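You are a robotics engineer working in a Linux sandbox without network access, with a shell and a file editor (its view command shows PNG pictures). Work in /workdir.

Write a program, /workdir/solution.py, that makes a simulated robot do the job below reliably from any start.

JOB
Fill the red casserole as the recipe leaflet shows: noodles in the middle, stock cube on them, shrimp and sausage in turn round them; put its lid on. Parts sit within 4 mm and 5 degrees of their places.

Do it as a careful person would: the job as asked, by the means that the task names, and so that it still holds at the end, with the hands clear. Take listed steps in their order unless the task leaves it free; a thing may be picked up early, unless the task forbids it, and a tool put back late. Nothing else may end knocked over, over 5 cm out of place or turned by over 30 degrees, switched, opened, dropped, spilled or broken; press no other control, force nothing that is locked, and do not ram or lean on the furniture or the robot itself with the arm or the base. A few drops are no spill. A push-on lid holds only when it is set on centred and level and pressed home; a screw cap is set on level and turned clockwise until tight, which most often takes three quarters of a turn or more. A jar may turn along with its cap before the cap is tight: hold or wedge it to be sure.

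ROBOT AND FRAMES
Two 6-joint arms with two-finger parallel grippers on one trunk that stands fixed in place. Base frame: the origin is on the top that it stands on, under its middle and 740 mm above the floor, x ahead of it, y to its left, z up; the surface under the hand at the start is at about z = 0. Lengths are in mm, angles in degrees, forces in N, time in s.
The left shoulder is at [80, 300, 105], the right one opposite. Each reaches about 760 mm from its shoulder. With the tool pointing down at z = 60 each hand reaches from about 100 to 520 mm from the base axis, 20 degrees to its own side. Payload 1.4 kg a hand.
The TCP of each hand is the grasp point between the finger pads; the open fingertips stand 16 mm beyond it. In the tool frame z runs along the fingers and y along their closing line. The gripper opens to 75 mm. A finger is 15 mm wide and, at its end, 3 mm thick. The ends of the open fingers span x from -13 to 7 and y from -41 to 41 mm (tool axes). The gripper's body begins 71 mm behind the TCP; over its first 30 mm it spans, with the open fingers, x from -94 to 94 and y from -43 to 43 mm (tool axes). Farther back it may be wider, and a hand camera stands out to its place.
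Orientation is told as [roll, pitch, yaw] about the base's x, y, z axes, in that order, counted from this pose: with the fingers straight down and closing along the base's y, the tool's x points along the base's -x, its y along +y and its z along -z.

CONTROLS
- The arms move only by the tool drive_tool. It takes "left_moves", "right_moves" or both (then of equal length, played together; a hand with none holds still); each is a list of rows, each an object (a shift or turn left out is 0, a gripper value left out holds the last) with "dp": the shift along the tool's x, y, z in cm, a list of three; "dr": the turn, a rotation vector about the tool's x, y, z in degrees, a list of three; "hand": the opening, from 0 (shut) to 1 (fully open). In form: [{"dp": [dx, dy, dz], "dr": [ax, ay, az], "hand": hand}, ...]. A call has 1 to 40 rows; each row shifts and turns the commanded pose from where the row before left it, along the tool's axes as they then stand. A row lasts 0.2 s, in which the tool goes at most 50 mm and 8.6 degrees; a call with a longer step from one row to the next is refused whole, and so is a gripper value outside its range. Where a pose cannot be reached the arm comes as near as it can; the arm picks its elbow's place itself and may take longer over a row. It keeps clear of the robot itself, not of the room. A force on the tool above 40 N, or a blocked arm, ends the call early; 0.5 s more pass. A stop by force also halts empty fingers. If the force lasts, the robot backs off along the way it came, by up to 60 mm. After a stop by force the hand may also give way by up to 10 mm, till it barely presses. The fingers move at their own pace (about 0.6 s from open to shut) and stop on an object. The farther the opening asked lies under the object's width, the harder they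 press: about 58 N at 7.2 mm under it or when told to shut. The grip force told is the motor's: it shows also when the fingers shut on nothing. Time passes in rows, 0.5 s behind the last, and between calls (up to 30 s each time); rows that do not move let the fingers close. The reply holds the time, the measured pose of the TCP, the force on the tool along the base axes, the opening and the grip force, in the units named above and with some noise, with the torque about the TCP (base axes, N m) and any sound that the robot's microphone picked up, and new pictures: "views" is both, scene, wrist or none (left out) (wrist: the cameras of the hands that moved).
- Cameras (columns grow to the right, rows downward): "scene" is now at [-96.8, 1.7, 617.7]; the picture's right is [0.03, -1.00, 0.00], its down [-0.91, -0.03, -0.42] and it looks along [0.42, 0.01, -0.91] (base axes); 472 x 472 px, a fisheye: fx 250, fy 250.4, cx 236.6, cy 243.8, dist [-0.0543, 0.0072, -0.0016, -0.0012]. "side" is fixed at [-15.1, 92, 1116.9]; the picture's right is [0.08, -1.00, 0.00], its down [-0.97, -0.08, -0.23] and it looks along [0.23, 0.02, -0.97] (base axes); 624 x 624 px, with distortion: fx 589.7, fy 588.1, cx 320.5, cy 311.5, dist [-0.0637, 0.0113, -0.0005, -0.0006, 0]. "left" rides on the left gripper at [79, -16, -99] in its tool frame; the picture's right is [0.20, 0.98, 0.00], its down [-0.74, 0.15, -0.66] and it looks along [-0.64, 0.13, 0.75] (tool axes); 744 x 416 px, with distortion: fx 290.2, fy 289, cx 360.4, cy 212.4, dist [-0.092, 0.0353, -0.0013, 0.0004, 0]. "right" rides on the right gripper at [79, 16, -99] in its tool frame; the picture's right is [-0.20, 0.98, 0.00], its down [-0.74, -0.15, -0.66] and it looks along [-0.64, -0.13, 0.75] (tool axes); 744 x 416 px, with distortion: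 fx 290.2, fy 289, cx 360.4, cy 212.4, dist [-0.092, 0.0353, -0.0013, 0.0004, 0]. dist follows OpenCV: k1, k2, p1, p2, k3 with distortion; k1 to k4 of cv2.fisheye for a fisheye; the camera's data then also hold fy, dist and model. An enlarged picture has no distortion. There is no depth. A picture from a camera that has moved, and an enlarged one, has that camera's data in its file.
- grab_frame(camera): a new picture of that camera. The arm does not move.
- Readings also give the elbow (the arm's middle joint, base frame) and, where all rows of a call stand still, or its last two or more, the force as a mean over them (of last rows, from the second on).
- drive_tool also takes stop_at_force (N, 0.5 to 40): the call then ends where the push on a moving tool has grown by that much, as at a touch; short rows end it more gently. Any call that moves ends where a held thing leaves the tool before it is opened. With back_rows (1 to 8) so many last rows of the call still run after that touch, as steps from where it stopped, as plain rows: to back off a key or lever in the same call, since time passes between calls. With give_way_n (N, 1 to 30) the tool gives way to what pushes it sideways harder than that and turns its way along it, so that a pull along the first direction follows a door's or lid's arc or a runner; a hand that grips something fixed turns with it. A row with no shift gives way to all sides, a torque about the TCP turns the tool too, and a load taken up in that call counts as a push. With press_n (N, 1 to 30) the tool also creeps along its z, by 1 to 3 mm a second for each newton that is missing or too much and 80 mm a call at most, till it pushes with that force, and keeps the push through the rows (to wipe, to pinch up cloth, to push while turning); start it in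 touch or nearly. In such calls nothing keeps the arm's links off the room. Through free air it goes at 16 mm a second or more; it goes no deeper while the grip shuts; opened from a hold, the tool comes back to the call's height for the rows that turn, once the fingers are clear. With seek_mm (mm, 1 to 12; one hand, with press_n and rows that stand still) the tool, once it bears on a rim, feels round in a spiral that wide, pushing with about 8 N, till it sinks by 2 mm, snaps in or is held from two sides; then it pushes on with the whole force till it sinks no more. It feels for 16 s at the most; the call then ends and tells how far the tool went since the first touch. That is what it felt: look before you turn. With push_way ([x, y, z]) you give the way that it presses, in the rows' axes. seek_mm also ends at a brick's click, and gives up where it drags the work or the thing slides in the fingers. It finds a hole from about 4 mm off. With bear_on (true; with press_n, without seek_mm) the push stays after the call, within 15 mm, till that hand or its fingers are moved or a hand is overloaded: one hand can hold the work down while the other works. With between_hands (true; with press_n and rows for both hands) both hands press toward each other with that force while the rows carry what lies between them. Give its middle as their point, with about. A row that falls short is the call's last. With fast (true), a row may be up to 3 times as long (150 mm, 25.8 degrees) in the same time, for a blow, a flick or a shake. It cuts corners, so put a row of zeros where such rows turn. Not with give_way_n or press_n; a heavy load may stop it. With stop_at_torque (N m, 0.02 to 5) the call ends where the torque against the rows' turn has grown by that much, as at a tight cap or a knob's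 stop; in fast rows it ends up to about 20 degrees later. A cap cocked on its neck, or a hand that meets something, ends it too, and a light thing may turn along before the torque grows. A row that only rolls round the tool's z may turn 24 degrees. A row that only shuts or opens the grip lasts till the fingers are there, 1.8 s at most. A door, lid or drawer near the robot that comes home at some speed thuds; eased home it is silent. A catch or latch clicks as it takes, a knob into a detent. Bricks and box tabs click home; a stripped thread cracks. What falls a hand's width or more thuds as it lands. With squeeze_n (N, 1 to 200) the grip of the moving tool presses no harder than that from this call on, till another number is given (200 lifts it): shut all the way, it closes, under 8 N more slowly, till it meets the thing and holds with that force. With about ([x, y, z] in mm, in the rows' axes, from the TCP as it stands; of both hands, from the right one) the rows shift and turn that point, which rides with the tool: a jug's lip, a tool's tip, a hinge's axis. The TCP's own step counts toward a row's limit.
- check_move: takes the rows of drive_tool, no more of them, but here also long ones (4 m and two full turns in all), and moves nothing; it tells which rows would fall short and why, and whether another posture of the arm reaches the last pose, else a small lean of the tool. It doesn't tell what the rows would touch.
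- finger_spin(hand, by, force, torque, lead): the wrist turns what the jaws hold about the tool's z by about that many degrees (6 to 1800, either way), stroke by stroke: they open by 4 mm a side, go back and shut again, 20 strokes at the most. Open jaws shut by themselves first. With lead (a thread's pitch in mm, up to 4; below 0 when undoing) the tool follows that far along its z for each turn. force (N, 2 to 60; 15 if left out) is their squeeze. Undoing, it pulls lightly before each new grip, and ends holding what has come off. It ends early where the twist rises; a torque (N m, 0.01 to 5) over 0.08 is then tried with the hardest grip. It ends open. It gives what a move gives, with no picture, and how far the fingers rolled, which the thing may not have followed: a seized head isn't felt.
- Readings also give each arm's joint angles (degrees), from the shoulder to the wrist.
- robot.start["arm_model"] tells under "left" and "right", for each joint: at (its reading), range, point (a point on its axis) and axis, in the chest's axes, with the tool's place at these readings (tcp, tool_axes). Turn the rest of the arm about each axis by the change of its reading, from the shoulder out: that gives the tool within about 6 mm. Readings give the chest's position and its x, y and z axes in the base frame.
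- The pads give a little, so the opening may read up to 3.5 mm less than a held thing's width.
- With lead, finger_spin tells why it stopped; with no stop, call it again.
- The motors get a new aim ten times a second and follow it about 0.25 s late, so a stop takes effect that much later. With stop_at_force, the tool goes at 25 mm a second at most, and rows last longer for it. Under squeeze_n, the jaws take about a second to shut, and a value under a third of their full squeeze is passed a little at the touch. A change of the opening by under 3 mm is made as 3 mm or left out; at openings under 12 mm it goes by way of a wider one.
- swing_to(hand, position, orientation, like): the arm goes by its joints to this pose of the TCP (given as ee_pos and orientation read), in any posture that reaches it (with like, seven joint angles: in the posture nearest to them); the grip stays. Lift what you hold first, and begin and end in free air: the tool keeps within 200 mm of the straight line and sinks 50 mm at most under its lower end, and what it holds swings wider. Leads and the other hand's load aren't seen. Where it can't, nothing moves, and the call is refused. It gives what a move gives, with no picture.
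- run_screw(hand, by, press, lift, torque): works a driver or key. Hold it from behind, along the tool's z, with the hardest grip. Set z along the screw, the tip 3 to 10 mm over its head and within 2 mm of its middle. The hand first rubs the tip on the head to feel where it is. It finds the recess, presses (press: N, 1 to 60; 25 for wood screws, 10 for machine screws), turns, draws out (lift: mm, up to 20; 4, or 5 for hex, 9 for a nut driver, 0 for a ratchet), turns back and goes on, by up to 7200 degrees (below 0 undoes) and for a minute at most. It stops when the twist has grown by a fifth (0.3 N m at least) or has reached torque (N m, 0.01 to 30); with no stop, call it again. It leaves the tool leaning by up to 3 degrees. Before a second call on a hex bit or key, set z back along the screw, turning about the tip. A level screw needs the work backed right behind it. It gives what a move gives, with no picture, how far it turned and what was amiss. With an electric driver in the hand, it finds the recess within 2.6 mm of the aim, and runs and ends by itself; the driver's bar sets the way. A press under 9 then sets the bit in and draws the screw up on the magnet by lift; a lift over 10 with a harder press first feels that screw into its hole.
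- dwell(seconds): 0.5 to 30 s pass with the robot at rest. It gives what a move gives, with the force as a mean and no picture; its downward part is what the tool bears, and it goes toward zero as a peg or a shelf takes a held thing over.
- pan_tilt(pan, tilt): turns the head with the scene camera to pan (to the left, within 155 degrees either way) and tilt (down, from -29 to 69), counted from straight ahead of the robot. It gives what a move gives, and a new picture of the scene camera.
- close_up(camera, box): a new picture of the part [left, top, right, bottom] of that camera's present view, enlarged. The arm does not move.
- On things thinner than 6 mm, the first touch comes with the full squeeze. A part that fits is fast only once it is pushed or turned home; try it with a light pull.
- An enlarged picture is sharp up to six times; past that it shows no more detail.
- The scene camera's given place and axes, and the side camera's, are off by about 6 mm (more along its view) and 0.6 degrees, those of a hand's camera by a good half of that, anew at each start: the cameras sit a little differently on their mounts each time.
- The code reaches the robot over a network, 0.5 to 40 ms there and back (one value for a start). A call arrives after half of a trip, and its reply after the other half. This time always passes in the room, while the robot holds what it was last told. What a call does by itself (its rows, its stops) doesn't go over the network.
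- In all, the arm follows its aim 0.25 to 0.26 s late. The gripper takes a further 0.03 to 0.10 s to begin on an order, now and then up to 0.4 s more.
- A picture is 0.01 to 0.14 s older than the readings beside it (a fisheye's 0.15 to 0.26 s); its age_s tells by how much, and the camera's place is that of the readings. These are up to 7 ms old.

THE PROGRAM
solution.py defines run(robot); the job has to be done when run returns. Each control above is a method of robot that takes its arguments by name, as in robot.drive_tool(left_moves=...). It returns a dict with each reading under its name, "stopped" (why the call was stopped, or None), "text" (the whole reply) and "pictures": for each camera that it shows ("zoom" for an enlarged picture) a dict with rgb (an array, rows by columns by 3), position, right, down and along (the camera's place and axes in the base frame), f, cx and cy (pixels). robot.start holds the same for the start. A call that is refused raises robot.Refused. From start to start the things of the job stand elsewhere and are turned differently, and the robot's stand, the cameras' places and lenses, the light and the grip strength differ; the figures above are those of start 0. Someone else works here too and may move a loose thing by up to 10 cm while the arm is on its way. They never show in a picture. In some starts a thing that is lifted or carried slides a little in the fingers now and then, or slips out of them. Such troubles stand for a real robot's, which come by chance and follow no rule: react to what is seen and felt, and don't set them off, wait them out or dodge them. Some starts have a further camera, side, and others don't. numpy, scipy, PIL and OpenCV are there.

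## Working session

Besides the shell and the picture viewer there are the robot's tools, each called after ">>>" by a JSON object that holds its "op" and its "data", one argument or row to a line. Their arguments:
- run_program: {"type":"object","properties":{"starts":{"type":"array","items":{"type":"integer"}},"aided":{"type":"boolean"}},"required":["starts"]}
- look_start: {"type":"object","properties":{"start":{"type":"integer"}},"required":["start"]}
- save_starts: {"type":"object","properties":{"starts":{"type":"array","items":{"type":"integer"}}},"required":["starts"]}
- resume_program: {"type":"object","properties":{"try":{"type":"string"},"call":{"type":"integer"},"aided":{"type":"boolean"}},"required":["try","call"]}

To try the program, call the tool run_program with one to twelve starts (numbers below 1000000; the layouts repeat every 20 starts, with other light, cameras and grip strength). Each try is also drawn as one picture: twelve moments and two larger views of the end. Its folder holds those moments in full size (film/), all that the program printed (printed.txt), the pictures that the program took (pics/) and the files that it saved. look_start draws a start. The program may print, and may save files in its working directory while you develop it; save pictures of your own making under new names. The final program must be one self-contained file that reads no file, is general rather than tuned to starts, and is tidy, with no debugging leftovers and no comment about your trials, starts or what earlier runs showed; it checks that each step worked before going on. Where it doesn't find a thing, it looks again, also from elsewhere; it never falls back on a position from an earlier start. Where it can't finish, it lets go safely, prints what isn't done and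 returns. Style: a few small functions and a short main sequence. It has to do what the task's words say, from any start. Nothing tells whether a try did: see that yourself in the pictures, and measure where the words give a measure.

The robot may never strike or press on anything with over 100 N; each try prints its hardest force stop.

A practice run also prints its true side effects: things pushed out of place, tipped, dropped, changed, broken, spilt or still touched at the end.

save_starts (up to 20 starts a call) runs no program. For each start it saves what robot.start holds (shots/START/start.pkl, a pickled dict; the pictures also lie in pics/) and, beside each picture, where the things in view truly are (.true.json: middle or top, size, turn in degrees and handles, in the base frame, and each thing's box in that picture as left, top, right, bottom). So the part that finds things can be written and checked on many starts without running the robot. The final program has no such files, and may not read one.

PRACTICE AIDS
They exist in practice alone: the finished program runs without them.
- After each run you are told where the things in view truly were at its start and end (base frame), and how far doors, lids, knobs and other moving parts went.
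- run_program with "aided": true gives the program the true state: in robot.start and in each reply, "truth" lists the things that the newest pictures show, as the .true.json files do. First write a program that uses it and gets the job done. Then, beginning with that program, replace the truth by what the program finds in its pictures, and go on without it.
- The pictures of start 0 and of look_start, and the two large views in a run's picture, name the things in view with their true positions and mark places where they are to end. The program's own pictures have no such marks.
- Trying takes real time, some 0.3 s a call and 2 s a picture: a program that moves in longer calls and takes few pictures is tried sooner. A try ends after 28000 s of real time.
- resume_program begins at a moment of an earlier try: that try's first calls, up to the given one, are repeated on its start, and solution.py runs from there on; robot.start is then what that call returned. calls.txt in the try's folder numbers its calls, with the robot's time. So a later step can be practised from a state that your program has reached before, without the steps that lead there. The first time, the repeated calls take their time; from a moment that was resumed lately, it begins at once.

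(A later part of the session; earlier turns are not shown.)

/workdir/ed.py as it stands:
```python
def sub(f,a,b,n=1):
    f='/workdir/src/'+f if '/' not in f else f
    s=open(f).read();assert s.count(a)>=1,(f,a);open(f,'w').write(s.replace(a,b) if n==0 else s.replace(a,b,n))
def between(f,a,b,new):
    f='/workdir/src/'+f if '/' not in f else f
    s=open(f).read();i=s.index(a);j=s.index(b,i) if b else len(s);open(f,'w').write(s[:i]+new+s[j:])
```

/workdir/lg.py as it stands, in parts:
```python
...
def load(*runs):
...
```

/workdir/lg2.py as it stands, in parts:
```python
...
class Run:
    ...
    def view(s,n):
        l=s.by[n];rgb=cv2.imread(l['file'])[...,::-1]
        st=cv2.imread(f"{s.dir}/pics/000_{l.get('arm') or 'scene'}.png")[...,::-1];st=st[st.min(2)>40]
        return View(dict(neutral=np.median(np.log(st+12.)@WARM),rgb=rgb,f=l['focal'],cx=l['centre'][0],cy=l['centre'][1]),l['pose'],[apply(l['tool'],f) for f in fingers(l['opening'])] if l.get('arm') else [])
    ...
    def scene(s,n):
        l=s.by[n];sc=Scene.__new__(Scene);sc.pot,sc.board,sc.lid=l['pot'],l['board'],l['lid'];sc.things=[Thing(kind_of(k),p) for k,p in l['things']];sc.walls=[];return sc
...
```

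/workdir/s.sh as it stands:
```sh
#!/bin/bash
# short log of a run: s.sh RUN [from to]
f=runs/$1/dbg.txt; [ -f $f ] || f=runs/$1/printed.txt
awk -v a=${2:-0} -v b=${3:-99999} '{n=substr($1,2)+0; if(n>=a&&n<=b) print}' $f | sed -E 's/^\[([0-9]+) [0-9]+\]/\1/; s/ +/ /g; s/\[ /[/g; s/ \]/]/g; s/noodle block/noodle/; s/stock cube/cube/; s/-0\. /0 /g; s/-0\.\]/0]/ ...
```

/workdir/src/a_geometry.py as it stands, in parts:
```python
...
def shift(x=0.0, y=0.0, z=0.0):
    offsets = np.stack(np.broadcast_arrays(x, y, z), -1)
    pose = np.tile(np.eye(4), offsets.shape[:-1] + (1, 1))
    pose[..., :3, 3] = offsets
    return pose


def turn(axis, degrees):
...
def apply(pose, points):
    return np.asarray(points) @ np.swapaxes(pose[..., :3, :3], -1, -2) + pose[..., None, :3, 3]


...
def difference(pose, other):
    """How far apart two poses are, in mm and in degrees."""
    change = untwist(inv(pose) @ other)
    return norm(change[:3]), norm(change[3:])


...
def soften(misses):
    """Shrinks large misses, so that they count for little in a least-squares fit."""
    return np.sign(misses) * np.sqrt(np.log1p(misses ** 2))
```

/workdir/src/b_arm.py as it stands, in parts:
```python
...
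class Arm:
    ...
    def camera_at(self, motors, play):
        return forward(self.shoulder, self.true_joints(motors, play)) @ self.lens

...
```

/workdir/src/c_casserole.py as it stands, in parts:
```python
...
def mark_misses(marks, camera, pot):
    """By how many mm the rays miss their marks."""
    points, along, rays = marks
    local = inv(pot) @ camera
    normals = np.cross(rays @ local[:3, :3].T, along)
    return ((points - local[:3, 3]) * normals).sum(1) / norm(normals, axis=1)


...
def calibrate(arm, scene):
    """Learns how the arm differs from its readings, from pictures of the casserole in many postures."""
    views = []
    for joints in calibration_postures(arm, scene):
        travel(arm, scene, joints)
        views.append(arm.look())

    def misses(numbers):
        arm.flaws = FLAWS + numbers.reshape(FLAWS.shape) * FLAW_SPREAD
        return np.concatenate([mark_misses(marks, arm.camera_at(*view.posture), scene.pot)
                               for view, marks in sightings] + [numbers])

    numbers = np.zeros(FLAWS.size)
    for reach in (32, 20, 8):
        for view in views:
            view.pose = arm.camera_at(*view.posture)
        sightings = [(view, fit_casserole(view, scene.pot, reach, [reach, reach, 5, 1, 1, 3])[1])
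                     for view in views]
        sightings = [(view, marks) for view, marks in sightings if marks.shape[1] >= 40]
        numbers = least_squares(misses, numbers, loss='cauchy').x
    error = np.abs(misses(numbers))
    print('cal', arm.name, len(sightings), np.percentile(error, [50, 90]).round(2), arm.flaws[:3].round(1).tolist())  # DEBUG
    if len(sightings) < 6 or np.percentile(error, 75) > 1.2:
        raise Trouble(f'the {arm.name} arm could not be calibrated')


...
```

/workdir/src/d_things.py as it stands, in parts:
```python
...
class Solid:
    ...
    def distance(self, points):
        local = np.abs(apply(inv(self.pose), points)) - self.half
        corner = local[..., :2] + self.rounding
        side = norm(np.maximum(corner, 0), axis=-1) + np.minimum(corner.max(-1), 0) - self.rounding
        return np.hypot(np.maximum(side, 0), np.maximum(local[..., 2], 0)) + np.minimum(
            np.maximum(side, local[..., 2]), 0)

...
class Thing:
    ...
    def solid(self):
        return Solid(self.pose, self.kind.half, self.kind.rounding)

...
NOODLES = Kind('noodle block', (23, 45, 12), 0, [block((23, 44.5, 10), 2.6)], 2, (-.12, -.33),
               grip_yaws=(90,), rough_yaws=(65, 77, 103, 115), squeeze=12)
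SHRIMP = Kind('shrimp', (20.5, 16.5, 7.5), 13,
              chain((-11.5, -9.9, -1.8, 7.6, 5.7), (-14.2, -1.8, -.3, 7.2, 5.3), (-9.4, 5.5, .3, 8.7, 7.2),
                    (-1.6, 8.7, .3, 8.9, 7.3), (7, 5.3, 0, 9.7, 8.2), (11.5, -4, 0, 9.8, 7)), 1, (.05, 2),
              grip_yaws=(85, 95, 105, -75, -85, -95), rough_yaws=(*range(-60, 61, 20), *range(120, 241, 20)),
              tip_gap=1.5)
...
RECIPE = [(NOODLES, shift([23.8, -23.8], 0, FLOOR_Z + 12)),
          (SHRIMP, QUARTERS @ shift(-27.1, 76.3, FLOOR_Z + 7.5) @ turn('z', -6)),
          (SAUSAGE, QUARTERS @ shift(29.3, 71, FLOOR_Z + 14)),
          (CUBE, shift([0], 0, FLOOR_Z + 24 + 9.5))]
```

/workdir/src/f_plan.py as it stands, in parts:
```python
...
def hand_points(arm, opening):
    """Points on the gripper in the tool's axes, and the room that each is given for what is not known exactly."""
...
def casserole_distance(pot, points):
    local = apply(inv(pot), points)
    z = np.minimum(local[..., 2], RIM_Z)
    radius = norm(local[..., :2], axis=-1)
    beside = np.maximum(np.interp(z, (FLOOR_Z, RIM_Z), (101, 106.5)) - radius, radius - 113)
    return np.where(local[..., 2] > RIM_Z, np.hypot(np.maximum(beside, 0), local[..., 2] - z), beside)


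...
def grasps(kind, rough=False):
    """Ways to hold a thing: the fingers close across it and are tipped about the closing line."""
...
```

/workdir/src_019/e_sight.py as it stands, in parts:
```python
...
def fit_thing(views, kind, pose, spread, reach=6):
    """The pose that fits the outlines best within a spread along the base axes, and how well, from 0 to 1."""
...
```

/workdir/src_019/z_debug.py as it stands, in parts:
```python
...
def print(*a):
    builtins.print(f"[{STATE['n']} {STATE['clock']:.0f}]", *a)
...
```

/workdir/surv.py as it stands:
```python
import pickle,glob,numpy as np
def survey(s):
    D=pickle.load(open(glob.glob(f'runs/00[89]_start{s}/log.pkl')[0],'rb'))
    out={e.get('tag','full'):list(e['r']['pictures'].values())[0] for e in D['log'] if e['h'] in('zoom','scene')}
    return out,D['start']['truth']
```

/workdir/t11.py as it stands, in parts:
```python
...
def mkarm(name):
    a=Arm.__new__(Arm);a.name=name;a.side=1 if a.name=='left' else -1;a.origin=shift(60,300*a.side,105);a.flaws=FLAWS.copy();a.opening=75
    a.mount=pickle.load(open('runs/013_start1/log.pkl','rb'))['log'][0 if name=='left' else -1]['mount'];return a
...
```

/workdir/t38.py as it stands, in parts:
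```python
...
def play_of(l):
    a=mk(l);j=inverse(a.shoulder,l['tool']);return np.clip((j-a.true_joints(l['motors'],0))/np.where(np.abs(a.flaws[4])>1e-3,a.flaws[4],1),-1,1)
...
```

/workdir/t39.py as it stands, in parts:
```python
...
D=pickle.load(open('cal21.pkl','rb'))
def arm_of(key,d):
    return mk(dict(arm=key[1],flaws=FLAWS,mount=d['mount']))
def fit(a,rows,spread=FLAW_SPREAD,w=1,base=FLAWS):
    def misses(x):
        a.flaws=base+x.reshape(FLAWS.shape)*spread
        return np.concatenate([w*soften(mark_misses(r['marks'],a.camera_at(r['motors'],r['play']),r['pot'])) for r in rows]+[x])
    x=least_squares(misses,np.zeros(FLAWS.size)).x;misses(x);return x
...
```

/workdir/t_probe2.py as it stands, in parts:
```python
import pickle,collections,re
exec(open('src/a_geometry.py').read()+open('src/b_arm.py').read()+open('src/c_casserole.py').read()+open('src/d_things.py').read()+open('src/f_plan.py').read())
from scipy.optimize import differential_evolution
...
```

```bash
cd /workdir && cat > t40.py <<'E'
# bearings of things in size_up and hover views, with truth
from t38 import *
def frame_of(R,l):
    P=[t for k in R.log if k['n']<=l['n'] for t in (k['truth'] or []) if t['name']=='red casserole'][-1]
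    P=shift(*P['centre'][:2])@turn('z',P['yaw']);P=min(P@turn('z',[0,180]),key=lambda p:difference(p,l['pot'])[1]);return l['pot']@inv(P)
if __name__=='__main__':
  out={}
  for name in sys.argv[2:]:
    R=Run(name)
    for arm in('left','right'):
        rows=[];L=[l for l in R.log if l.get('arm')==arm];cal=[l for l in L if 'calibrate' in l['by']][-1]
        for l in L:
            if l['n']<=cal['n'] or l['at'] is None or norm((l['pot']-cal['pot'])[:3,3])>.01: continue
            what='top' if 'size_up' in l['by'] else 'near' if l['by'][-1]=='reach_for' else None
            if not what: continue
            F=frame_of(R,l);T=[(KN[t['name']],F@shift(*t['centre'])@turn('z',t['yaw'])) for t in l['truth'] if t['name'] in KN and t['tilt']==0 and t['name']!='casserole lid']
            T=[t for t in T if norm((t[1][:3,3]-l['at'])[:2])<9]
            if not T: continue
            k,P=T[0]
            if any(norm(r['true']-P[:3,3])<.5 and r['what']==what for r in rows): continue
            v=R.view(l['n']);p,q=fit_thing([v],k,P,[6,6,.1,.1,.1,8],7)
            if q>.6: rows.append(dict(n=l['n'],what=what,kind=k.name,true=P[:3,3],local=apply(inv(v.pose),[p[:3,3]])[0],motors=l['motors'],play=play_of(l),inside=norm((P-l['pot'])[:2,3])<110))
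        out[name,arm]=rows;print(name,arm,len(rows),flush=True)
  pickle.dump(out,open(sys.argv[1],'wb'))
E
time python t40.py bear21.pkl 021_start{0,1,2,3,5,8,14,19} | tr '\n' ' '
cat > t41.py <<'E'
from t39 import *
B=pickle.load(open('bear21.pkl','rb'))
def bearing(a,r):
    cam=a.camera_at(r['motors'],r['play']);p=apply(cam,[r['local']])[0];e=cam[:3,3]
    if r['what']=='top': return (e+(p-e)*(r['true'][2]-e[2])/(p[2]-e[2])-r['true'])
    d=(p-e)/norm(p-e);m=e-r['true'];return m-d*(m@d)
def score(a,key):
    out=[]
    for what in('top','near'):
        for ins in(1,0):
            E=[bearing(a,r) for r in B[key] if r['what']==what and r['inside']==ins]
            out.append(np.sqrt(np.mean(np.sum(np.square(E),1))) if E else np.nan)
    return np.array(out)
if __name__=='__main__':
  tot=[]
  for key,d in D.items():
    a=arm_of(key,d);cal=[r for r in d['rows'] if r['cal']]
    a.flaws=d['flaws'];o=[score(a,key)]
    for w in(1,.5,.25): fit(a,cal,w=w);o.append(score(a,key))
    fit(a,d['rows'],w=.5);o.append(score(a,key));tot.append(o)
    print(key[0][9:],key[1][0],*o,flush=True)
  print(np.sqrt(np.nanmean(np.square(tot),0)).round(2))
E
python t41.py
```

```text
021_start0 left 9 021_start0 right 23 021_start1 left 8 021_start1 right 22 021_start2 left 16 021_start2 right 10 021_start3 left 5 021_start3 right 17 021_start5 left 12 021_start5 right 13 021_start8 left 0 021_start8 right 3 021_start14 left 3 021_start14 right 20 021_start19 left 14 021_start19 right 9 0 l [1.4 1.4 1.3 1.5] [1.4 1.5 1.3 1.5] [1.3 1.5 1.2 1.3] [1.1 1.5 1.1 1.1] [1.2 1.5 1.2 1.2]
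0 r [0.9 0.7 nan 1. ] [0.9 0.7 nan 1.1] [1.  0.9 nan 1.1] [1.2 1.5 nan 1.5] [0.9 1.  nan 1. ]
1 l [0.9 3.1 1.1 1.9] [0.9 3.3 1.1 2.1] [0.8 3.6 1.1 2.2] [0.8 3.7 1.  2.2] [1.1 3.4 1.4 2.2]
1 r [1.3 2.4 1.3 3.3] [1.4 2.4 1.2 3.1] [1.8 2.6 1.4 3. ] [2.4 3.3 1.7 3.3] [2.5 2.7 1.8 3.3]
2 l [0.5 0.6 nan 1.2] [0.4 0.5 nan 1.3] [0.3 0.5 nan 1.3] [0.4 0.7 nan 1.4] [0.6 0.7 nan 1.3]
2 r [nan 3.  nan 1.3] [nan 3.  nan 1.3] [nan 3.  nan 1.5] [nan 4.  nan 2.4] [nan 2.5 nan 1. ]
3 l [1.2 nan 1.6 nan] [1.3 nan 1.2 nan] [1.3 nan 1.2 nan] [1.4 nan 1.4 nan] [1.3 nan 0.8 nan]
3 r [1.2 1.6 nan 1.9] [1.2 1.6 nan 1.9] [1.1 1.5 nan 1.8] [1.  1.4 nan 1.5] [1.4 1.3 nan 1.8]
5 l [1.4 2.4 0.7 1.5] [0.6 2.6 0.8 1.3] [0.6 2.7 1.1 1.5] [0.6 2.8 1.6 2. ] [0.8 2.1 0.4 1.7]
5 r [1.9 2.1 nan 1.7] [1.8 1.3 nan 1.2] [1.6 1.2 nan 1.1] [1.6 1.4 nan 1. ] [1.6 1.  nan 0.9]
8 l [nan nan nan nan] [nan nan nan nan] [nan nan nan nan] [nan nan nan nan] [nan nan nan nan]
8 r [1.1 nan nan nan] [1.1 nan nan nan] [0.9 nan nan nan] [1.1 nan nan nan] [0.9 nan nan nan]
14 l [1.9 nan nan nan] [1.8 nan nan nan] [1.6 nan nan nan] [1.4 nan nan nan] [2.1 nan nan nan]
14 r [0.9 1.  nan 0.9] [0.9 1.  nan 1. ] [1.1 1.  nan 1.1] [1.1 1.2 nan 1.5] [1.  0.7 nan 1. ]
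19 l [5.1 1.9 5.3 3.8] [2.1 2.3 2.2 2.6] [1.3 2.6 0.9 1.6] [0.9 2.8 1.7 1.2] [1.1 2.2 1.6 0.8]
19 r [1.5 1.5 1.4 1.6] [1.3 1.8 1.4 1.7] [1.4 2.  1.4 1.7] [1.9 2.  1.7 1.4] [1.2 1.8 1.4 1.3]
[[1.9 2.  2.3 2. ]
 [1.3 2.  1.4 1.8]
 [1.2 2.1 1.2 1.7]
 [1.3 2.4 1.5 1.8]
 [1.4 1.9 1.3 1.6]]
real	0m21.615s
user	0m35.114s
sys	0m1.009s
```

```bash
cd /workdir && python - <<'E'
from ed import *
sub('c_casserole.py','''        return np.concatenate([mark_misses(marks, arm.camera_at(*view.posture), scene.pot)
                               for view, marks in sightings] + [numbers])
''','''        return np.concatenate([mark_misses(marks, arm.camera_at(*view.posture), scene.pot)
                               for view, marks in sightings] + [[]])
''')
sub('c_casserole.py',"least_squares(misses, numbers, loss='cauchy').x","least_squares(lambda x: np.r_[.6 * soften(misses(x) * 8 / reach), x], numbers).x")
E
for s in 0 1 2 3 5 8 14 19; do ./s.sh 021_start$s | awk -v s=$s '/ move /{m=$0} /hover/{h=$0} / grip /{if(m~/shrimp/){g=$0; getline; n=split(h,H," "); print s, g, "tool",H[n], "|", substr($0,1,60)}}'; done
```

```text
0 277 grip 37.4 of 41.1 left [0.8 2 0.1 0 0.8 0.2] tool 0.0 | 280 held [1 0.9 -1 0.4 -0.1 -1.9] 0.89 38.2
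0 311 grip 38.9 of 41.1 left [-0.3 -0.1 1.2 0.1 0.9 0.2] tool 0.0 | 314 held [-0.1 0.1 -1.5 0.9 -0.6 2] 0.87 38.9
0 349 grip 38.7 of 41.1 left [0.1 -1.6 1.3 0.5 0.5 0] tool 0.0 | 352 held [-0.4 0.5 -1.6 0.7 -0.5 1] 0.88 38.7
0 409 grip 38.4 of 41.1 left [2.5 -1.5 0.4 0.4 0.8 -0.2] tool 0.0 | 412 held [0.2 -0.4 -2.3 2.3 -0.1 -0.7] 0.87 38.4
0 449 grip 39.0 of 42.7 left [0.8 0.5 1.9 0.7 0.8 0.1] tool 0.0 | 452 held [0 0.6 -0.2 -0.5 -3.2 0.7] 0.9 39.0
0 476 grip 38.6 of 41.1 left [1.4 0.1 2 0.5 0 -0.6] tool 41.0 | 479 held [0.7 1.3 -1.9 -0.4 -0.6 0.6] 0.94 38.6
1 183 grip 39.3 of 41.1 left [1 0.7 0.8 -0.4 0.5 0] tool 0.0 | 186 held [0.9 -0.7 -0.9 0.7 -0.7 0.7] 0.87 39.3
1 218 grip 38.5 of 41.1 left [0.8 0.3 1.4 0.5 1 -0.1] tool 0.0 | 221 held [0.6 -0.9 -0.9 1.8 -1 -1.8] 0.91 38.5
1 258 grip 39.0 of 41.1 left [0.5 2.3 0 0.4 0.2 -0.1] tool 0.0 | 261 held [0.7 -1.4 0.1 -0.3 -1.2 0.6] 0.89 39.0
1 292 grip 39.0 of 42.3 left [0.6 0.8 0.6 0.2 0.9 0.4] tool 12.0 | 295 held [0.6 0.6 -1.1 0.1 -1.1 2] 0.9 39.0
2 228 grip 39.0 of 41.1 left [0.4 0.4 -1 0 0.5 0.1] tool 0.0 | 231 held [1.1 -0.5 0 0 -1 -0.9] 0.9 39.0
2 263 grip 38.8 of 41.1 left [-2.6 -0.6 0.4 0 -0.4 0] tool 41.0 | 266 held [-0.4 1.7 -0.3 -1.2 -0.1 -1.6] 0.71 38.8
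2 297 grip 39.0 of 41.1 left [0.8 -1.3 0.7 0.5 0.2 0] tool 34.0 | 300 held [-0.2 0.5 0 0.5 -0.6 0.5] 0.95 39.0
2 338 grip 38.4 of 42.3 left [-1 -0.7 -0.4 0 0.2 0.1] tool 0.0 | 341 held [-0.6 -0.4 0.4 -1.3 -2.3 -0.4] 0.9 38.4
2 366 grip 39.0 of 41.1 left [1.6 -0.2 0.6 0.1 0.9 0.4] tool 0.0 | 369 held [0.9 0.2 -0.9 1 -0.1 -0.7] 0.88 39.0
3 192 grip 38.9 of 41.1 left [0 0.2 1 0.5 0.9 0] tool 0.0 | 195 held [-1.5 -1.7 -1.6 -0.7 -0.3 0.7] 0.83 38.9
3 239 grip 38.6 of 42.7 left [-1 0.7 0.5 0.4 -0.4 -0.2] tool 34.0 | 242 held [1.1 -1.7 0.8 4 -1.7 1.6] 0.87 38.6
3 267 grip 34.2 of 41.1 left [-0.7 2.3 -1.7 -0.8 0 1] tool 41.0 | 268 STOP stopped in row 4 (right hand): the held thing left 
3 304 grip 38.1 of 41.1 left [-0.9 -1.1 0.5 0 0 0] tool 41.0 | 305 STOP stopped in row 4 (right hand): the held thing left 
3 355 grip 37.8 of 42.7 left [-4.7 1.8 0.8 -0.1 -0.5 0] tool 12.0 | 358 held [0 0 0 0 0 0] 0.0 37.6
3 402 grip 38.4 of 41.1 left [-0.3 -1.2 0.7 0 -0.9 0.1] tool 0.0 | 405 held [-1.7 -2.4 -1.4 0.1 -0.3 2.4] 0.86 38.4
3 453 grip 36.5 of 41.1 left [-1.8 -4 -3.2 0.6 -0.2 0] tool 0.0 | 456 held [-0.4 1.4 -1.2 -1.2 -1.2 -5.9] 0.83 37.0
3 499 grip 36.6 of 40.8 left [0.6 -0.4 1.5 0 1.3 0.2] tool 0.0 | 502 held [-2.1 -0.8 1.1 -0.6 -0.8 -2.3] 0.72 36.5
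3 675 grip 39.0 of 41.1 left [0.5 0 0.7 -0.3 1.2 -0.9] tool 0.0 | 678 held [-1 -0.6 -1.3 -0.2 1.1 0.3] 0.83 39.0
3 904 grip 38.2 of 41.1 left [-1.1 0.2 0.4 0.4 0.1 -0.9] tool 41.0 | 905 STOP stopped in row 10 (left hand): the held thing left 
5 240 grip 38.9 of 41.1 left [0.3 0.3 1.3 -0.4 0.5 0.1] tool 0.0 | 243 held [-1.8 -1.2 -2.4 2 0 1.6] 0.87 38.9
5 291 grip 38.1 of 41.1 left [0.3 -1.1 -0.4 -0.3 0.2 -0.1] tool 0.0 | 294 held [1 0 -1 1.5 -0.5 -1.8] 0.92 38.3
5 401 grip 38.7 of 42.3 left [1.4 -0.7 1.4 -0.4 0.1 0.1] tool 0.0 | 404 held [-1.6 0.1 0.1 -1.8 -1.7 1.2] 0.88 38.7
5 435 grip 38.4 of 41.1 left [1 -1.1 2.1 0.6 0.2 -0.2] tool 41.0 | 438 held [2.4 1.4 -1.5 -1.2 -1 -1.5] 0.9 38.4
5 569 grip 36.7 of 41.1 left [-0.6 2.6 3.4 -0.8 -0.2 0.8] tool 41.0 | 570 STOP stopped in row 5 (right hand): the held thing left 
5 634 grip 36.6 of 40.8 left [2 -0.8 1 0.1 0.6 -1.2] tool 47.0 | 637 held [-1.1 0.5 -2.8 -0.7 0 -1.3] 0.82 36.6
5 681 grip 38.6 of 42.3 left [0.8 0.3 0.1 -0.1 0.1 0.3] tool 0.0 | 684 held [2.2 -0.3 -0.9 -0.4 -1.6 0.2] 0.68 38.6
5 727 grip 38.8 of 41.1 left [-0.8 -3.3 -0.1 -0.4 -0.3 0] tool 41.0 | 730 held [1 0.5 0.3 -0.6 -1.2 -2.4] 0.61 38.8
5 861 grip 36.2 of 41.1 left [-1.8 -4.2 -0.5 -0.7 0.6 -0.4] tool 41.0 | 862 STOP stopped in row 5 (left hand): the held thing left t
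8 195 grip 38.5 of 41.1 left [0.3 -1 -1.2 -0.2 0.1 -0.1] tool 0.0 | 198 held [0.5 1.7 -0.8 -0.6 -0.3 -3.7] 0.85 38.5
8 229 grip 38.5 of 41.1 left [-0.2 1.6 0.2 0.1 0.4 0.3] tool 0.0 | 232 held [0.7 0.3 -1.6 2.1 0.9 -0.4] 0.82 38.5
8 276 grip 38.9 of 41.1 left [3.3 0 -1.7 0.2 1.1 0] tool 0.0 | 279 held [0.6 0.7 -0.8 1.6 -0.8 -2.6] 0.88 38.9
14 182 grip 38.9 of 41.1 left [-0.4 0.5 1.5 0 0.9 0.2] tool 0.0 | 185 held [0.1 0.4 -1 2.2 -2.6 1.5] 0.87 38.9
14 227 grip 38.6 of 41.1 left [1.2 -3 -2 0.1 0.9 0] tool 0.0 | 230 held [0.6 1.5 -1 0.1 -0.9 -3] 0.85 38.6
14 268 grip 38.9 of 41.1 left [-0.6 1.6 1.1 -0.3 -0.1 0] tool 0.0 | 271 held [-0.5 1.1 -0.9 0.2 -1.4 0.8] 0.91 38.9
14 331 grip 38.6 of 41.1 left [0.8 0.1 1.1 0.6 0.1 -0.3] tool 41.0 | 334 held [0.1 0.1 -1.1 0.9 0.2 0.5] 0.82 38.6
14 368 grip 38.4 of 42.3 left [-0.7 -0.7 1.1 0.6 0.5 0.2] tool 12.0 | 371 held [0.7 1.3 1.9 -4.5 0.3 0.7] 0.86 38.4
14 402 grip 36.8 of 41.1 left [-1.7 1.4 0 -0.4 -0.5 -0.1] tool 41.0 | 403 STOP stopped in row 4 (right hand): the held thing left 
14 435 grip 36.5 of 41.1 left [-0.9 1.7 -1 -0.5 -0.3 0.5] tool 41.0 | 436 STOP stopped in row 5 (right hand): the held thing left 
14 465 grip 38.6 of 41.1 left [-0.5 -0.4 1.4 0.2 -0.8 -0.3] tool 41.0 | 466 STOP stopped in row 4 (right hand): the held thing left 
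14 499 grip 39.1 of 41.1 left [1.3 -0.1 1.3 -0.2 0 0] tool 41.0 | 501 STOP stopped in row 17 (right hand): the held thing left
14 571 grip 14.5 of 41.1 left [-3.8 -11.2 -12.9 2.1 -0.5 0.8] tool 12.0 | 572 Looking again: the fingers missed the shrimp
14 616 grip 36.1 of 41.1 left [-10.6 -18.5 -8.8 3.9 -0.9 -0.4] tool 0.0 | 617 STOP stopped in row 4 (left hand): the held thing left t
19 471 grip 38.4 of 41.1 left [0.3 0.1 1.2 0 1.4 0] tool 0.0 | 474 held [-1.1 -2.5 -0.8 0.3 -1.3 1] 0.88 38.4
19 512 grip 39.3 of 41.1 left [0.8 -2.6 -2.8 0.4 0.5 -0.1] tool 0.0 | 515 held [1 0.1 0.3 -1.1 -0.9 -2] 0.89 38.9
```

```bash
cd /workdir && cat > t42.py <<'E'
# true poses of one kind around given calls: t42.py RUN word n...
import pickle,sys,numpy as np
C,N=pickle.load(open(f'runs/{sys.argv[1]}/calls.pkl','rb'));C={c[0]:c for c in C}
for a in sys.argv[3:]:
    lo,hi=map(int,a.split('-'));last=None;print('--')
    for n in range(lo,hi+1):
        c=C[n];T=[(*map(int,t['centre']),int(t['yaw']),t['tilt']) for t in (c[3] or []) if sys.argv[2] in t['name']]
        if T!=last: print(n,c[1][:5],T,c[4]['left_opening'],c[4]['right_opening'])
        last=T
E
python t42.py 021_start14 shrimp 394-404 428-437 458-467 492-502; python t42.py 021_start3 shrimp 263-269 298-306;  ./s.sh 021_start14 330 660 | grep -v ' ring '| grep -v Looking
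```

```text
--
394 drive [(224, -137, 16, -122, 0), (320, -32, 12, 173, 0), (218, 24, 12, 80, 0), (378, 69, 12, -100, 0)] 75.0 51.0
402 drive [(225, -136, 17, -124, 2), (320, -32, 12, 173, 0), (218, 24, 12, 80, 0), (378, 69, 12, -100, 0)] 75.0 36.8
403 drive [(228, -131, 16, -130, 0), (320, -32, 12, 173, 0), (218, 24, 12, 80, 0), (378, 69, 12, -100, 0)] 75.0 5.2
--
428 close [(228, -131, 16, -130, 0), (320, -32, 12, 173, 0), (218, 24, 12, 80, 0), (378, 69, 12, -100, 0)] None None
435 drive [(230, -129, 17, -133, 3), (320, -32, 12, 173, 0), (218, 24, 12, 80, 0), (378, 69, 12, -100, 0)] 75.0 36.5
436 drive [(230, -128, 16, -135, 0), (320, -32, 12, 173, 0), (218, 24, 12, 80, 0), (378, 69, 12, -100, 0)] 75.0 5.2
--
458 drive [(230, -128, 16, -135, 0), (320, -32, 12, 173, 0), (218, 24, 12, 80, 0), (378, 69, 12, -100, 0)] 75.0 51.0
465 drive [(230, -129, 17, -137, 1), (320, -32, 12, 173, 0), (218, 24, 12, 80, 0), (378, 69, 12, -100, 0)] 75.0 38.6
466 drive [(231, -129, 16, -139, 0), (320, -32, 12, 173, 0), (218, 24, 12, 80, 0), (378, 69, 12, -100, 0)] 75.0 16.0
--
492 drive [(230, -133, 16, -136, 0), (320, -32, 12, 173, 0), (218, 24, 12, 80, 0), (378, 69, 12, -100, 0)] 75.0 75.0
500 drive [(230, -132, 115, -136, 1), (320, -32, 12, 173, 0), (218, 24, 12, 80, 0), (378, 69, 12, -100, 0)] 75.0 39.1
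501 drive [(237, 30, 19, -80, 56), (320, -32, 12, 173, 0), (217, 27, 12, 74, 0), (378, 69, 12, -100, 0)] 75.0 13.2
--
263 close [(347, -188, 16, -27, 0), (129, -199, 16, -64, 0), (278, -40, 12, 175, 0), (542, -242, 7, 30, 0)] None None
267 drive [(344, -187, 18, -29, 6), (129, -199, 16, -64, 0), (278, -40, 12, 175, 0), (542, -242, 7, 30, 0)] 74.9 34.2
268 drive [(344, -187, 16, -31, 0), (129, -199, 16, -64, 0), (278, -40, 12, 175, 0), (542, -242, 7, 30, 0)] 74.9 17.3
--
298 close [(348, -186, 16, -30, 0), (129, -199, 16, -64, 0), (278, -40, 12, 175, 0), (542, -242, 7, 30, 0)] None None
304 drive [(350, -186, 17, -33, 1), (129, -199, 16, -64, 0), (278, -40, 12, 175, 0), (542, -242, 7, 30, 0)] 74.9 38.1
305 drive [(350, -185, 16, -35, 0), (129, -199, 16, -64, 0), (278, -40, 12, 175, 0), (542, -242, 7, 30, 0)] 74.9 15.2
331 grip 38.6 of 41.1 left [0.8 0.1 1.1 0.6 0.1 -0.3]
334 held [0.1 0.1 -1.1 0.9 0.2 0.5] 0.82 38.6
337 down [0.7 0.1 1.1 0.4 -0.4 -0.1] error [0 0 0]
353 no0.74 no0.51 sh0.29 sh0.40 sh0.37
354 move shrimp [165 -205 12] right 42 -> [225 -138 16] 0.0
356 size shrimp [0.3 -0.5 0] 0.87
363 hover shrimp False [0.5 -0.1 0.3 0 0 -0.8] tilt 0.0 q 0.75 cost 39 tool 12.0
368 grip 38.4 of 42.3 left [-0.7 -0.7 1.1 0.6 0.5 0.2]
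371 held [0.7 1.3 1.9 -4.5 0.3 0.7] 0.86 38.4
376 down [-0.4 0.6 -0.7 0.4 -0.1 0] error [0 0 0]
384 no0.74 no0.51 sh0.29 sh0.40 sh0.37
385 move shrimp [224 -136 17] right 21 -> [274 125 12] 0.0
388 size shrimp [-0.1 -0.5 0.2] 0.9
397 hover shrimp False [-0.1 -0.1 0.4 0 0 0.6] tilt 0.0 q 0.81 cost 19 tool 41.0
402 grip 36.8 of 41.1 left [-1.7 1.4 0 -0.4 -0.5 -0.1]
403 STOP stopped in row 4 (right hand): the held thing left the tool; the commanded pose is now the measured one [] [64.1 -17.1 119 70.9 42.8 82.3] [65.2 -13.4 132.9 55 4
417 no0.74 no0.56 sh0.55 sh0.46 sh0.28
418 move shrimp [228 -130 17] right 22 -> [274 125 12] 0.0
421 size shrimp [-0.6 -0.2 0.1] 0.9
428 hover shrimp False [-0.2 0 -0.3 0 0 0.9] tilt 0.0 q 0.82 cost 20 tool 41.0
435 grip 36.5 of 41.1 left [-0.9 1.7 -1 -0.5 -0.3 0.5]
436 STOP stopped in row 5 (right hand): the held thing left the tool; the commanded pose is now the measured one [] [64.9 -11.2 115 76.5 43 94] [65.4 -6.6 130.1 57.9 41.9
450 no0.71 no0.51 sh0.51 sh0.43 sh0.30
451 move shrimp [231 -127 17] right 21 -> [274 125 12] 0.0
454 size shrimp [-0.5 -0.1 0.2] 0.89
461 hover shrimp False [-0.2 -0.1 -0.1 0 0 0.3] tilt 0.0 q 0.85 cost 20 tool 41.0
465 grip 38.6 of 41.1 left [-0.5 -0.4 1.4 0.2 -0.8 -0.3]
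466 STOP stopped in row 4 (right hand): the held thing left the tool; the commanded pose is now the measured one [] [64.6 -7.2 112.1 80 43.2 99.4] [65.2 -3 127.5 61.4 42.
485 no0.73 no0.53 sh0.51 sh0.44 sh0.27
486 move shrimp [231 -132 17] right 22 -> [274 125 12] 0.0
489 size shrimp [-0.3 -0.2 0.1] 0.9
496 hover shrimp False [-0.1 -0.1 -0.3 0 0 0.5] tilt 0.0 q 0.88 cost 20 tool 41.0
499 grip 39.1 of 41.1 left [1.3 -0.1 1.3 -0.2 0 0]
501 STOP stopped in row 17 (right hand): the held thing left the tool; the commanded pose is now the measured one [] [55.4 22.4 83.4 40 -26.2 -28.5] [57.8 13.8 90.8 52 -8
519 no0.78 no0.50 sh1.66 sh0.48 sh0.28
521 move shrimp [218 29 13] right 55 -> [220 24 12] 0.0
524 size shrimp [-0.3 -0.8 0] 0.7
529 hover shrimp False [-0.3 0.4 -4.9 0 0 0.7] tilt 0.0 q 0.39 cost 59 tool 12.0
543 no0.75 no0.52 sh2.21 sh0.52 sh0.26
544 move shrimp [218 29 13] left 55 -> [220 24 12] 0.0
546 size shrimp [0.3 -0.9 0] 0.67
557 hover shrimp False [0 0.2 -2.1 0 0 0.2] tilt 0.0 q 0.55 cost 55 tool 12.0
571 grip 14.5 of 41.1 left [-3.8 -11.2 -12.9 2.1 -0.5 0.8]
588 no0.59 no0.49 sh3.79 sh0.41 sh0.31 sh25.22
589 move shrimp [215 39 11] left 129 -> [220 24 12] 0.0
591 size shrimp [0.1 -0.7 0] 0.65
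602 hover shrimp False [0 0 0.2 0 0 -0.6] tilt 0.0 q 0.83 cost 131 tool 0.0
616 grip 36.1 of 41.1 left [-10.6 -18.5 -8.8 3.9 -0.9 -0.4]
617 STOP stopped in row 4 (left hand): the held thing left the tool; the commanded pose is now the measured one [] [-48.1 10.7 88.3 74.7 2.1 -48.7] [-51.2 17.9 98 56.7 4.
639 no1.18 no0.48 sh0.53 sh0.26 sh3.60 sh24.03
639 push left [0 45] 4.5 8.0
```

```bash
cd /workdir && cat > t43.py <<'E'
from t11 import *
import dataclasses
a=mkarm('left');pot=shift(270,150)@turn('z',-90)
goal=pot@RECIPE[1][1][0];nood=[Thing(NOODLES,pot@p) for p in RECIPE[0][1]]
tilts=(0,-12,12,-20,20,-28,28,-34,-41,-47)
for yaw in(85,95,105,115,125,135,150,-75,-65,-55,-45,-30,0,15,30,45,60,75,180,195,210,225):
    K=dataclasses.replace(SHRIMP,grip_yaws=(yaw,));s=''
    for g,t in sorted(zip(grasps(K),tilts),key=lambda x:-x[1]):
        hand,margin=hand_points(a,g.width+7);pts=apply(goal@g.pose,hand)
        s+=f" {(casserole_distance(pot,pts)-margin).min():5.1f}/{np.min([t.solid.distance(pts)-margin for t in nood]):4.1f}"
    P=apply(turn('z',-yaw),np.vstack(SHRIMP.pieces));lo,hi=P[:,1].min(),P[:,1].max()
    A,B=P[P[:,1]<lo+.4],P[P[:,1]>hi-.4]
    print(f'{yaw:4d} w{g.width:.1f} c[{A[:,0].min():.0f},{A[:,0].max():.0f}][{B[:,0].min():.0f},{B[:,0].max():.0f}]',s)
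print(sorted(tilts)[::-1])
E
python t43.py
```

```text
  85 w42.7 c[-2,-2][-4,-1]   -4.5/12.7  -4.1/13.2  -4.8/14.0  -4.0/15.3  -5.0/12.2  -4.0/ 9.5  -3.6/ 6.7  -3.4/ 4.8  -0.3/ 3.2  -0.3/ 1.8
  95 w42.3 c[-6,-6][-3,0]   -5.3/18.5  -5.1/19.1  -5.1/19.8  -5.2/21.4  -4.0/18.1  -4.7/15.4  -3.5/12.5  -2.4/ 9.5   1.7/ 5.9   1.7/ 2.9
 105 w41.1 c[-9,-6][-8,4]   -3.8/14.6  -3.5/15.1  -4.3/15.8  -4.3/17.5  -3.4/15.1  -3.2/12.7  -1.6/10.3   2.8/ 8.8   6.7/ 3.6   6.7/ 1.2
 115 w40.7 c[-9,1][-4,-4]   -5.0/ 9.5  -5.2/10.0  -4.7/10.8  -2.6/12.5  -3.8/10.0  -3.5/ 7.4   0.9/ 4.8   6.2/ 3.1  10.5/ 1.6  10.5/-8.9
 125 w40.9 c[-2,2][-3,0]   -5.4/ 8.3  -4.9/ 8.8  -4.2/ 9.5  -4.3/10.7  -4.5/ 8.2  -4.0/ 5.6  -3.0/ 2.8   1.4/ 0.7   5.1/-1.3   5.1/-10.2
 135 w41.1 c[-1,-1][1,1]   -5.2/ 5.1  -5.0/ 5.5  -5.0/ 6.1  -5.3/ 6.2  -3.8/ 4.5  -4.7/ 3.4  -3.5/ 2.0  -2.2/ 0.5   1.8/-1.6   1.5/-3.6
 150 w39.6 c[-6,-2][4,7]   -4.9/ 2.7  -4.0/ 3.0  -3.5/ 3.5  -3.8/ 2.9  -3.7/ 1.7  -4.6/ 0.8  -4.1/ 0.0  -9.0/-0.5  -8.7/-1.6  -7.4/-3.6
 -75 w41.1 c[-4,8][6,9]    5.8/-5.7   6.1/-2.8   6.6/-0.4   4.9/ 5.2  -4.0/ 7.2  -3.4/10.5  -4.0/12.3  -4.5/13.9  -3.7/15.3  -4.1/15.2
 -65 w40.7 c[4,4][-1,9]    9.5/-5.7   9.9/-3.1  10.4/-0.4  10.5/ 0.3   1.0/ 3.5  -3.5/ 5.1  -3.5/ 6.9  -4.8/ 8.6  -4.2/10.3  -4.5/10.2
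 -55 w40.9 c[-0,3][-2,2]    4.2/-9.4   4.5/-5.4   5.1/-5.1   4.2/-2.6  -3.3/ 2.5  -4.5/ 3.7  -4.8/ 5.4  -4.8/ 7.1  -3.9/ 8.9  -5.1/ 9.0
 -45 w41.1 c[-1,-1][1,1]    1.0/-9.4   1.3/-8.4   1.8/-6.6  -0.9/-2.6  -4.4/-0.3  -4.6/ 0.8  -3.8/ 2.3  -4.9/ 3.9  -3.7/ 5.4  -4.9/ 5.6
 -30 w39.6 c[-7,-4][2,6]   -8.8/-9.4  -2.3/-8.2  -1.9/-6.6  -3.5/-2.6  -3.6/-1.8  -4.9/-0.9  -4.3/ 0.4  -5.0/ 2.1  -4.9/ 2.7  -4.6/ 3.1
   0 w35.1 c[-12,-12][-2,-2]   -7.7/-2.5  -5.7/ 0.3  -5.3/ 1.9  -4.7/ 3.8  -5.3/ 5.3  -5.8/ 5.4  -5.6/ 5.6  -5.2/ 6.1  -5.0/ 6.6  -5.4/ 6.7
  15 w34.2 c[8,11][-0,3]   -7.3/ 7.5  -8.9/ 7.1  -4.4/ 6.8  -4.8/ 6.4  -4.9/ 6.0  -4.8/ 5.8  -5.2/ 4.7  -5.1/ 4.0  -4.9/ 3.6  -6.0/ 1.7
  30 w37.0 c[7,10][-8,-4]   -5.8/ 4.7  -5.7/ 4.9  -5.6/ 5.2  -5.4/ 4.2  -5.4/ 3.3  -5.4/ 2.7  -5.1/ 2.0  -5.0/ 0.5  -4.9/-1.4  -5.0/-1.9
  45 w40.0 c[5,5][-3,-3]   -5.2/ 4.6  -5.6/ 5.0  -5.9/ 5.4  -5.4/ 5.1  -5.4/ 3.7  -5.3/ 2.8  -5.4/ 1.9  -9.2/ 0.5  -8.5/-1.6  -6.8/-3.6
  60 w41.2 c[-0,4][-1,2]   -5.0/ 7.2  -5.2/ 7.7  -5.3/ 8.3  -5.5/ 8.5  -5.5/ 6.8  -5.2/ 4.7  -4.9/ 2.3  -6.4/ 0.5  -9.1/-1.6  -9.5/-2.5
  75 w42.2 c[-2,2][-7,-4]   -5.0/ 8.9  -4.7/ 9.4  -4.1/10.2  -4.6/11.0  -4.4/ 8.5  -4.2/ 6.0  -4.5/ 3.3  -4.0/ 1.2  -6.8/-0.5  -9.4/-1.5
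 180 w35.1 c[2,2][12,12]   -5.1/ 6.3  -5.7/ 6.0  -5.7/ 5.8  -5.3/ 5.5  -5.4/ 5.3  -5.3/ 5.2  -5.5/ 4.3  -5.7/ 3.7  -5.6/ 3.4  -5.4/ 1.7
 195 w34.2 c[-3,0][-11,-8]   -5.1/ 3.4  -5.1/ 3.4  -4.7/ 3.5  -4.8/ 3.8  -4.9/ 5.4  -4.8/ 5.9  -4.5/ 6.2  -4.0/ 6.7  -4.1/ 7.3  -4.1/ 7.4
 210 w37.0 c[4,8][-10,-7]   -5.9/-3.6  -8.6/-3.5  -5.3/-3.2  -5.3/-2.4  -5.4/ 1.2  -5.3/ 1.8  -5.2/ 2.6  -5.2/ 3.7  -5.2/ 4.5  -5.2/ 4.8
 225 w40.0 c[3,3][-5,-5]   -8.7/-9.4  -5.5/-6.8  -5.6/-6.4  -5.0/-2.6  -5.6/-0.1  -5.9/ 0.8  -5.5/ 2.0  -5.3/ 3.5  -5.6/ 4.7  -5.5/ 5.0
[28, 20, 12, 0, -12, -20, -28, -34, -41, -47]
```

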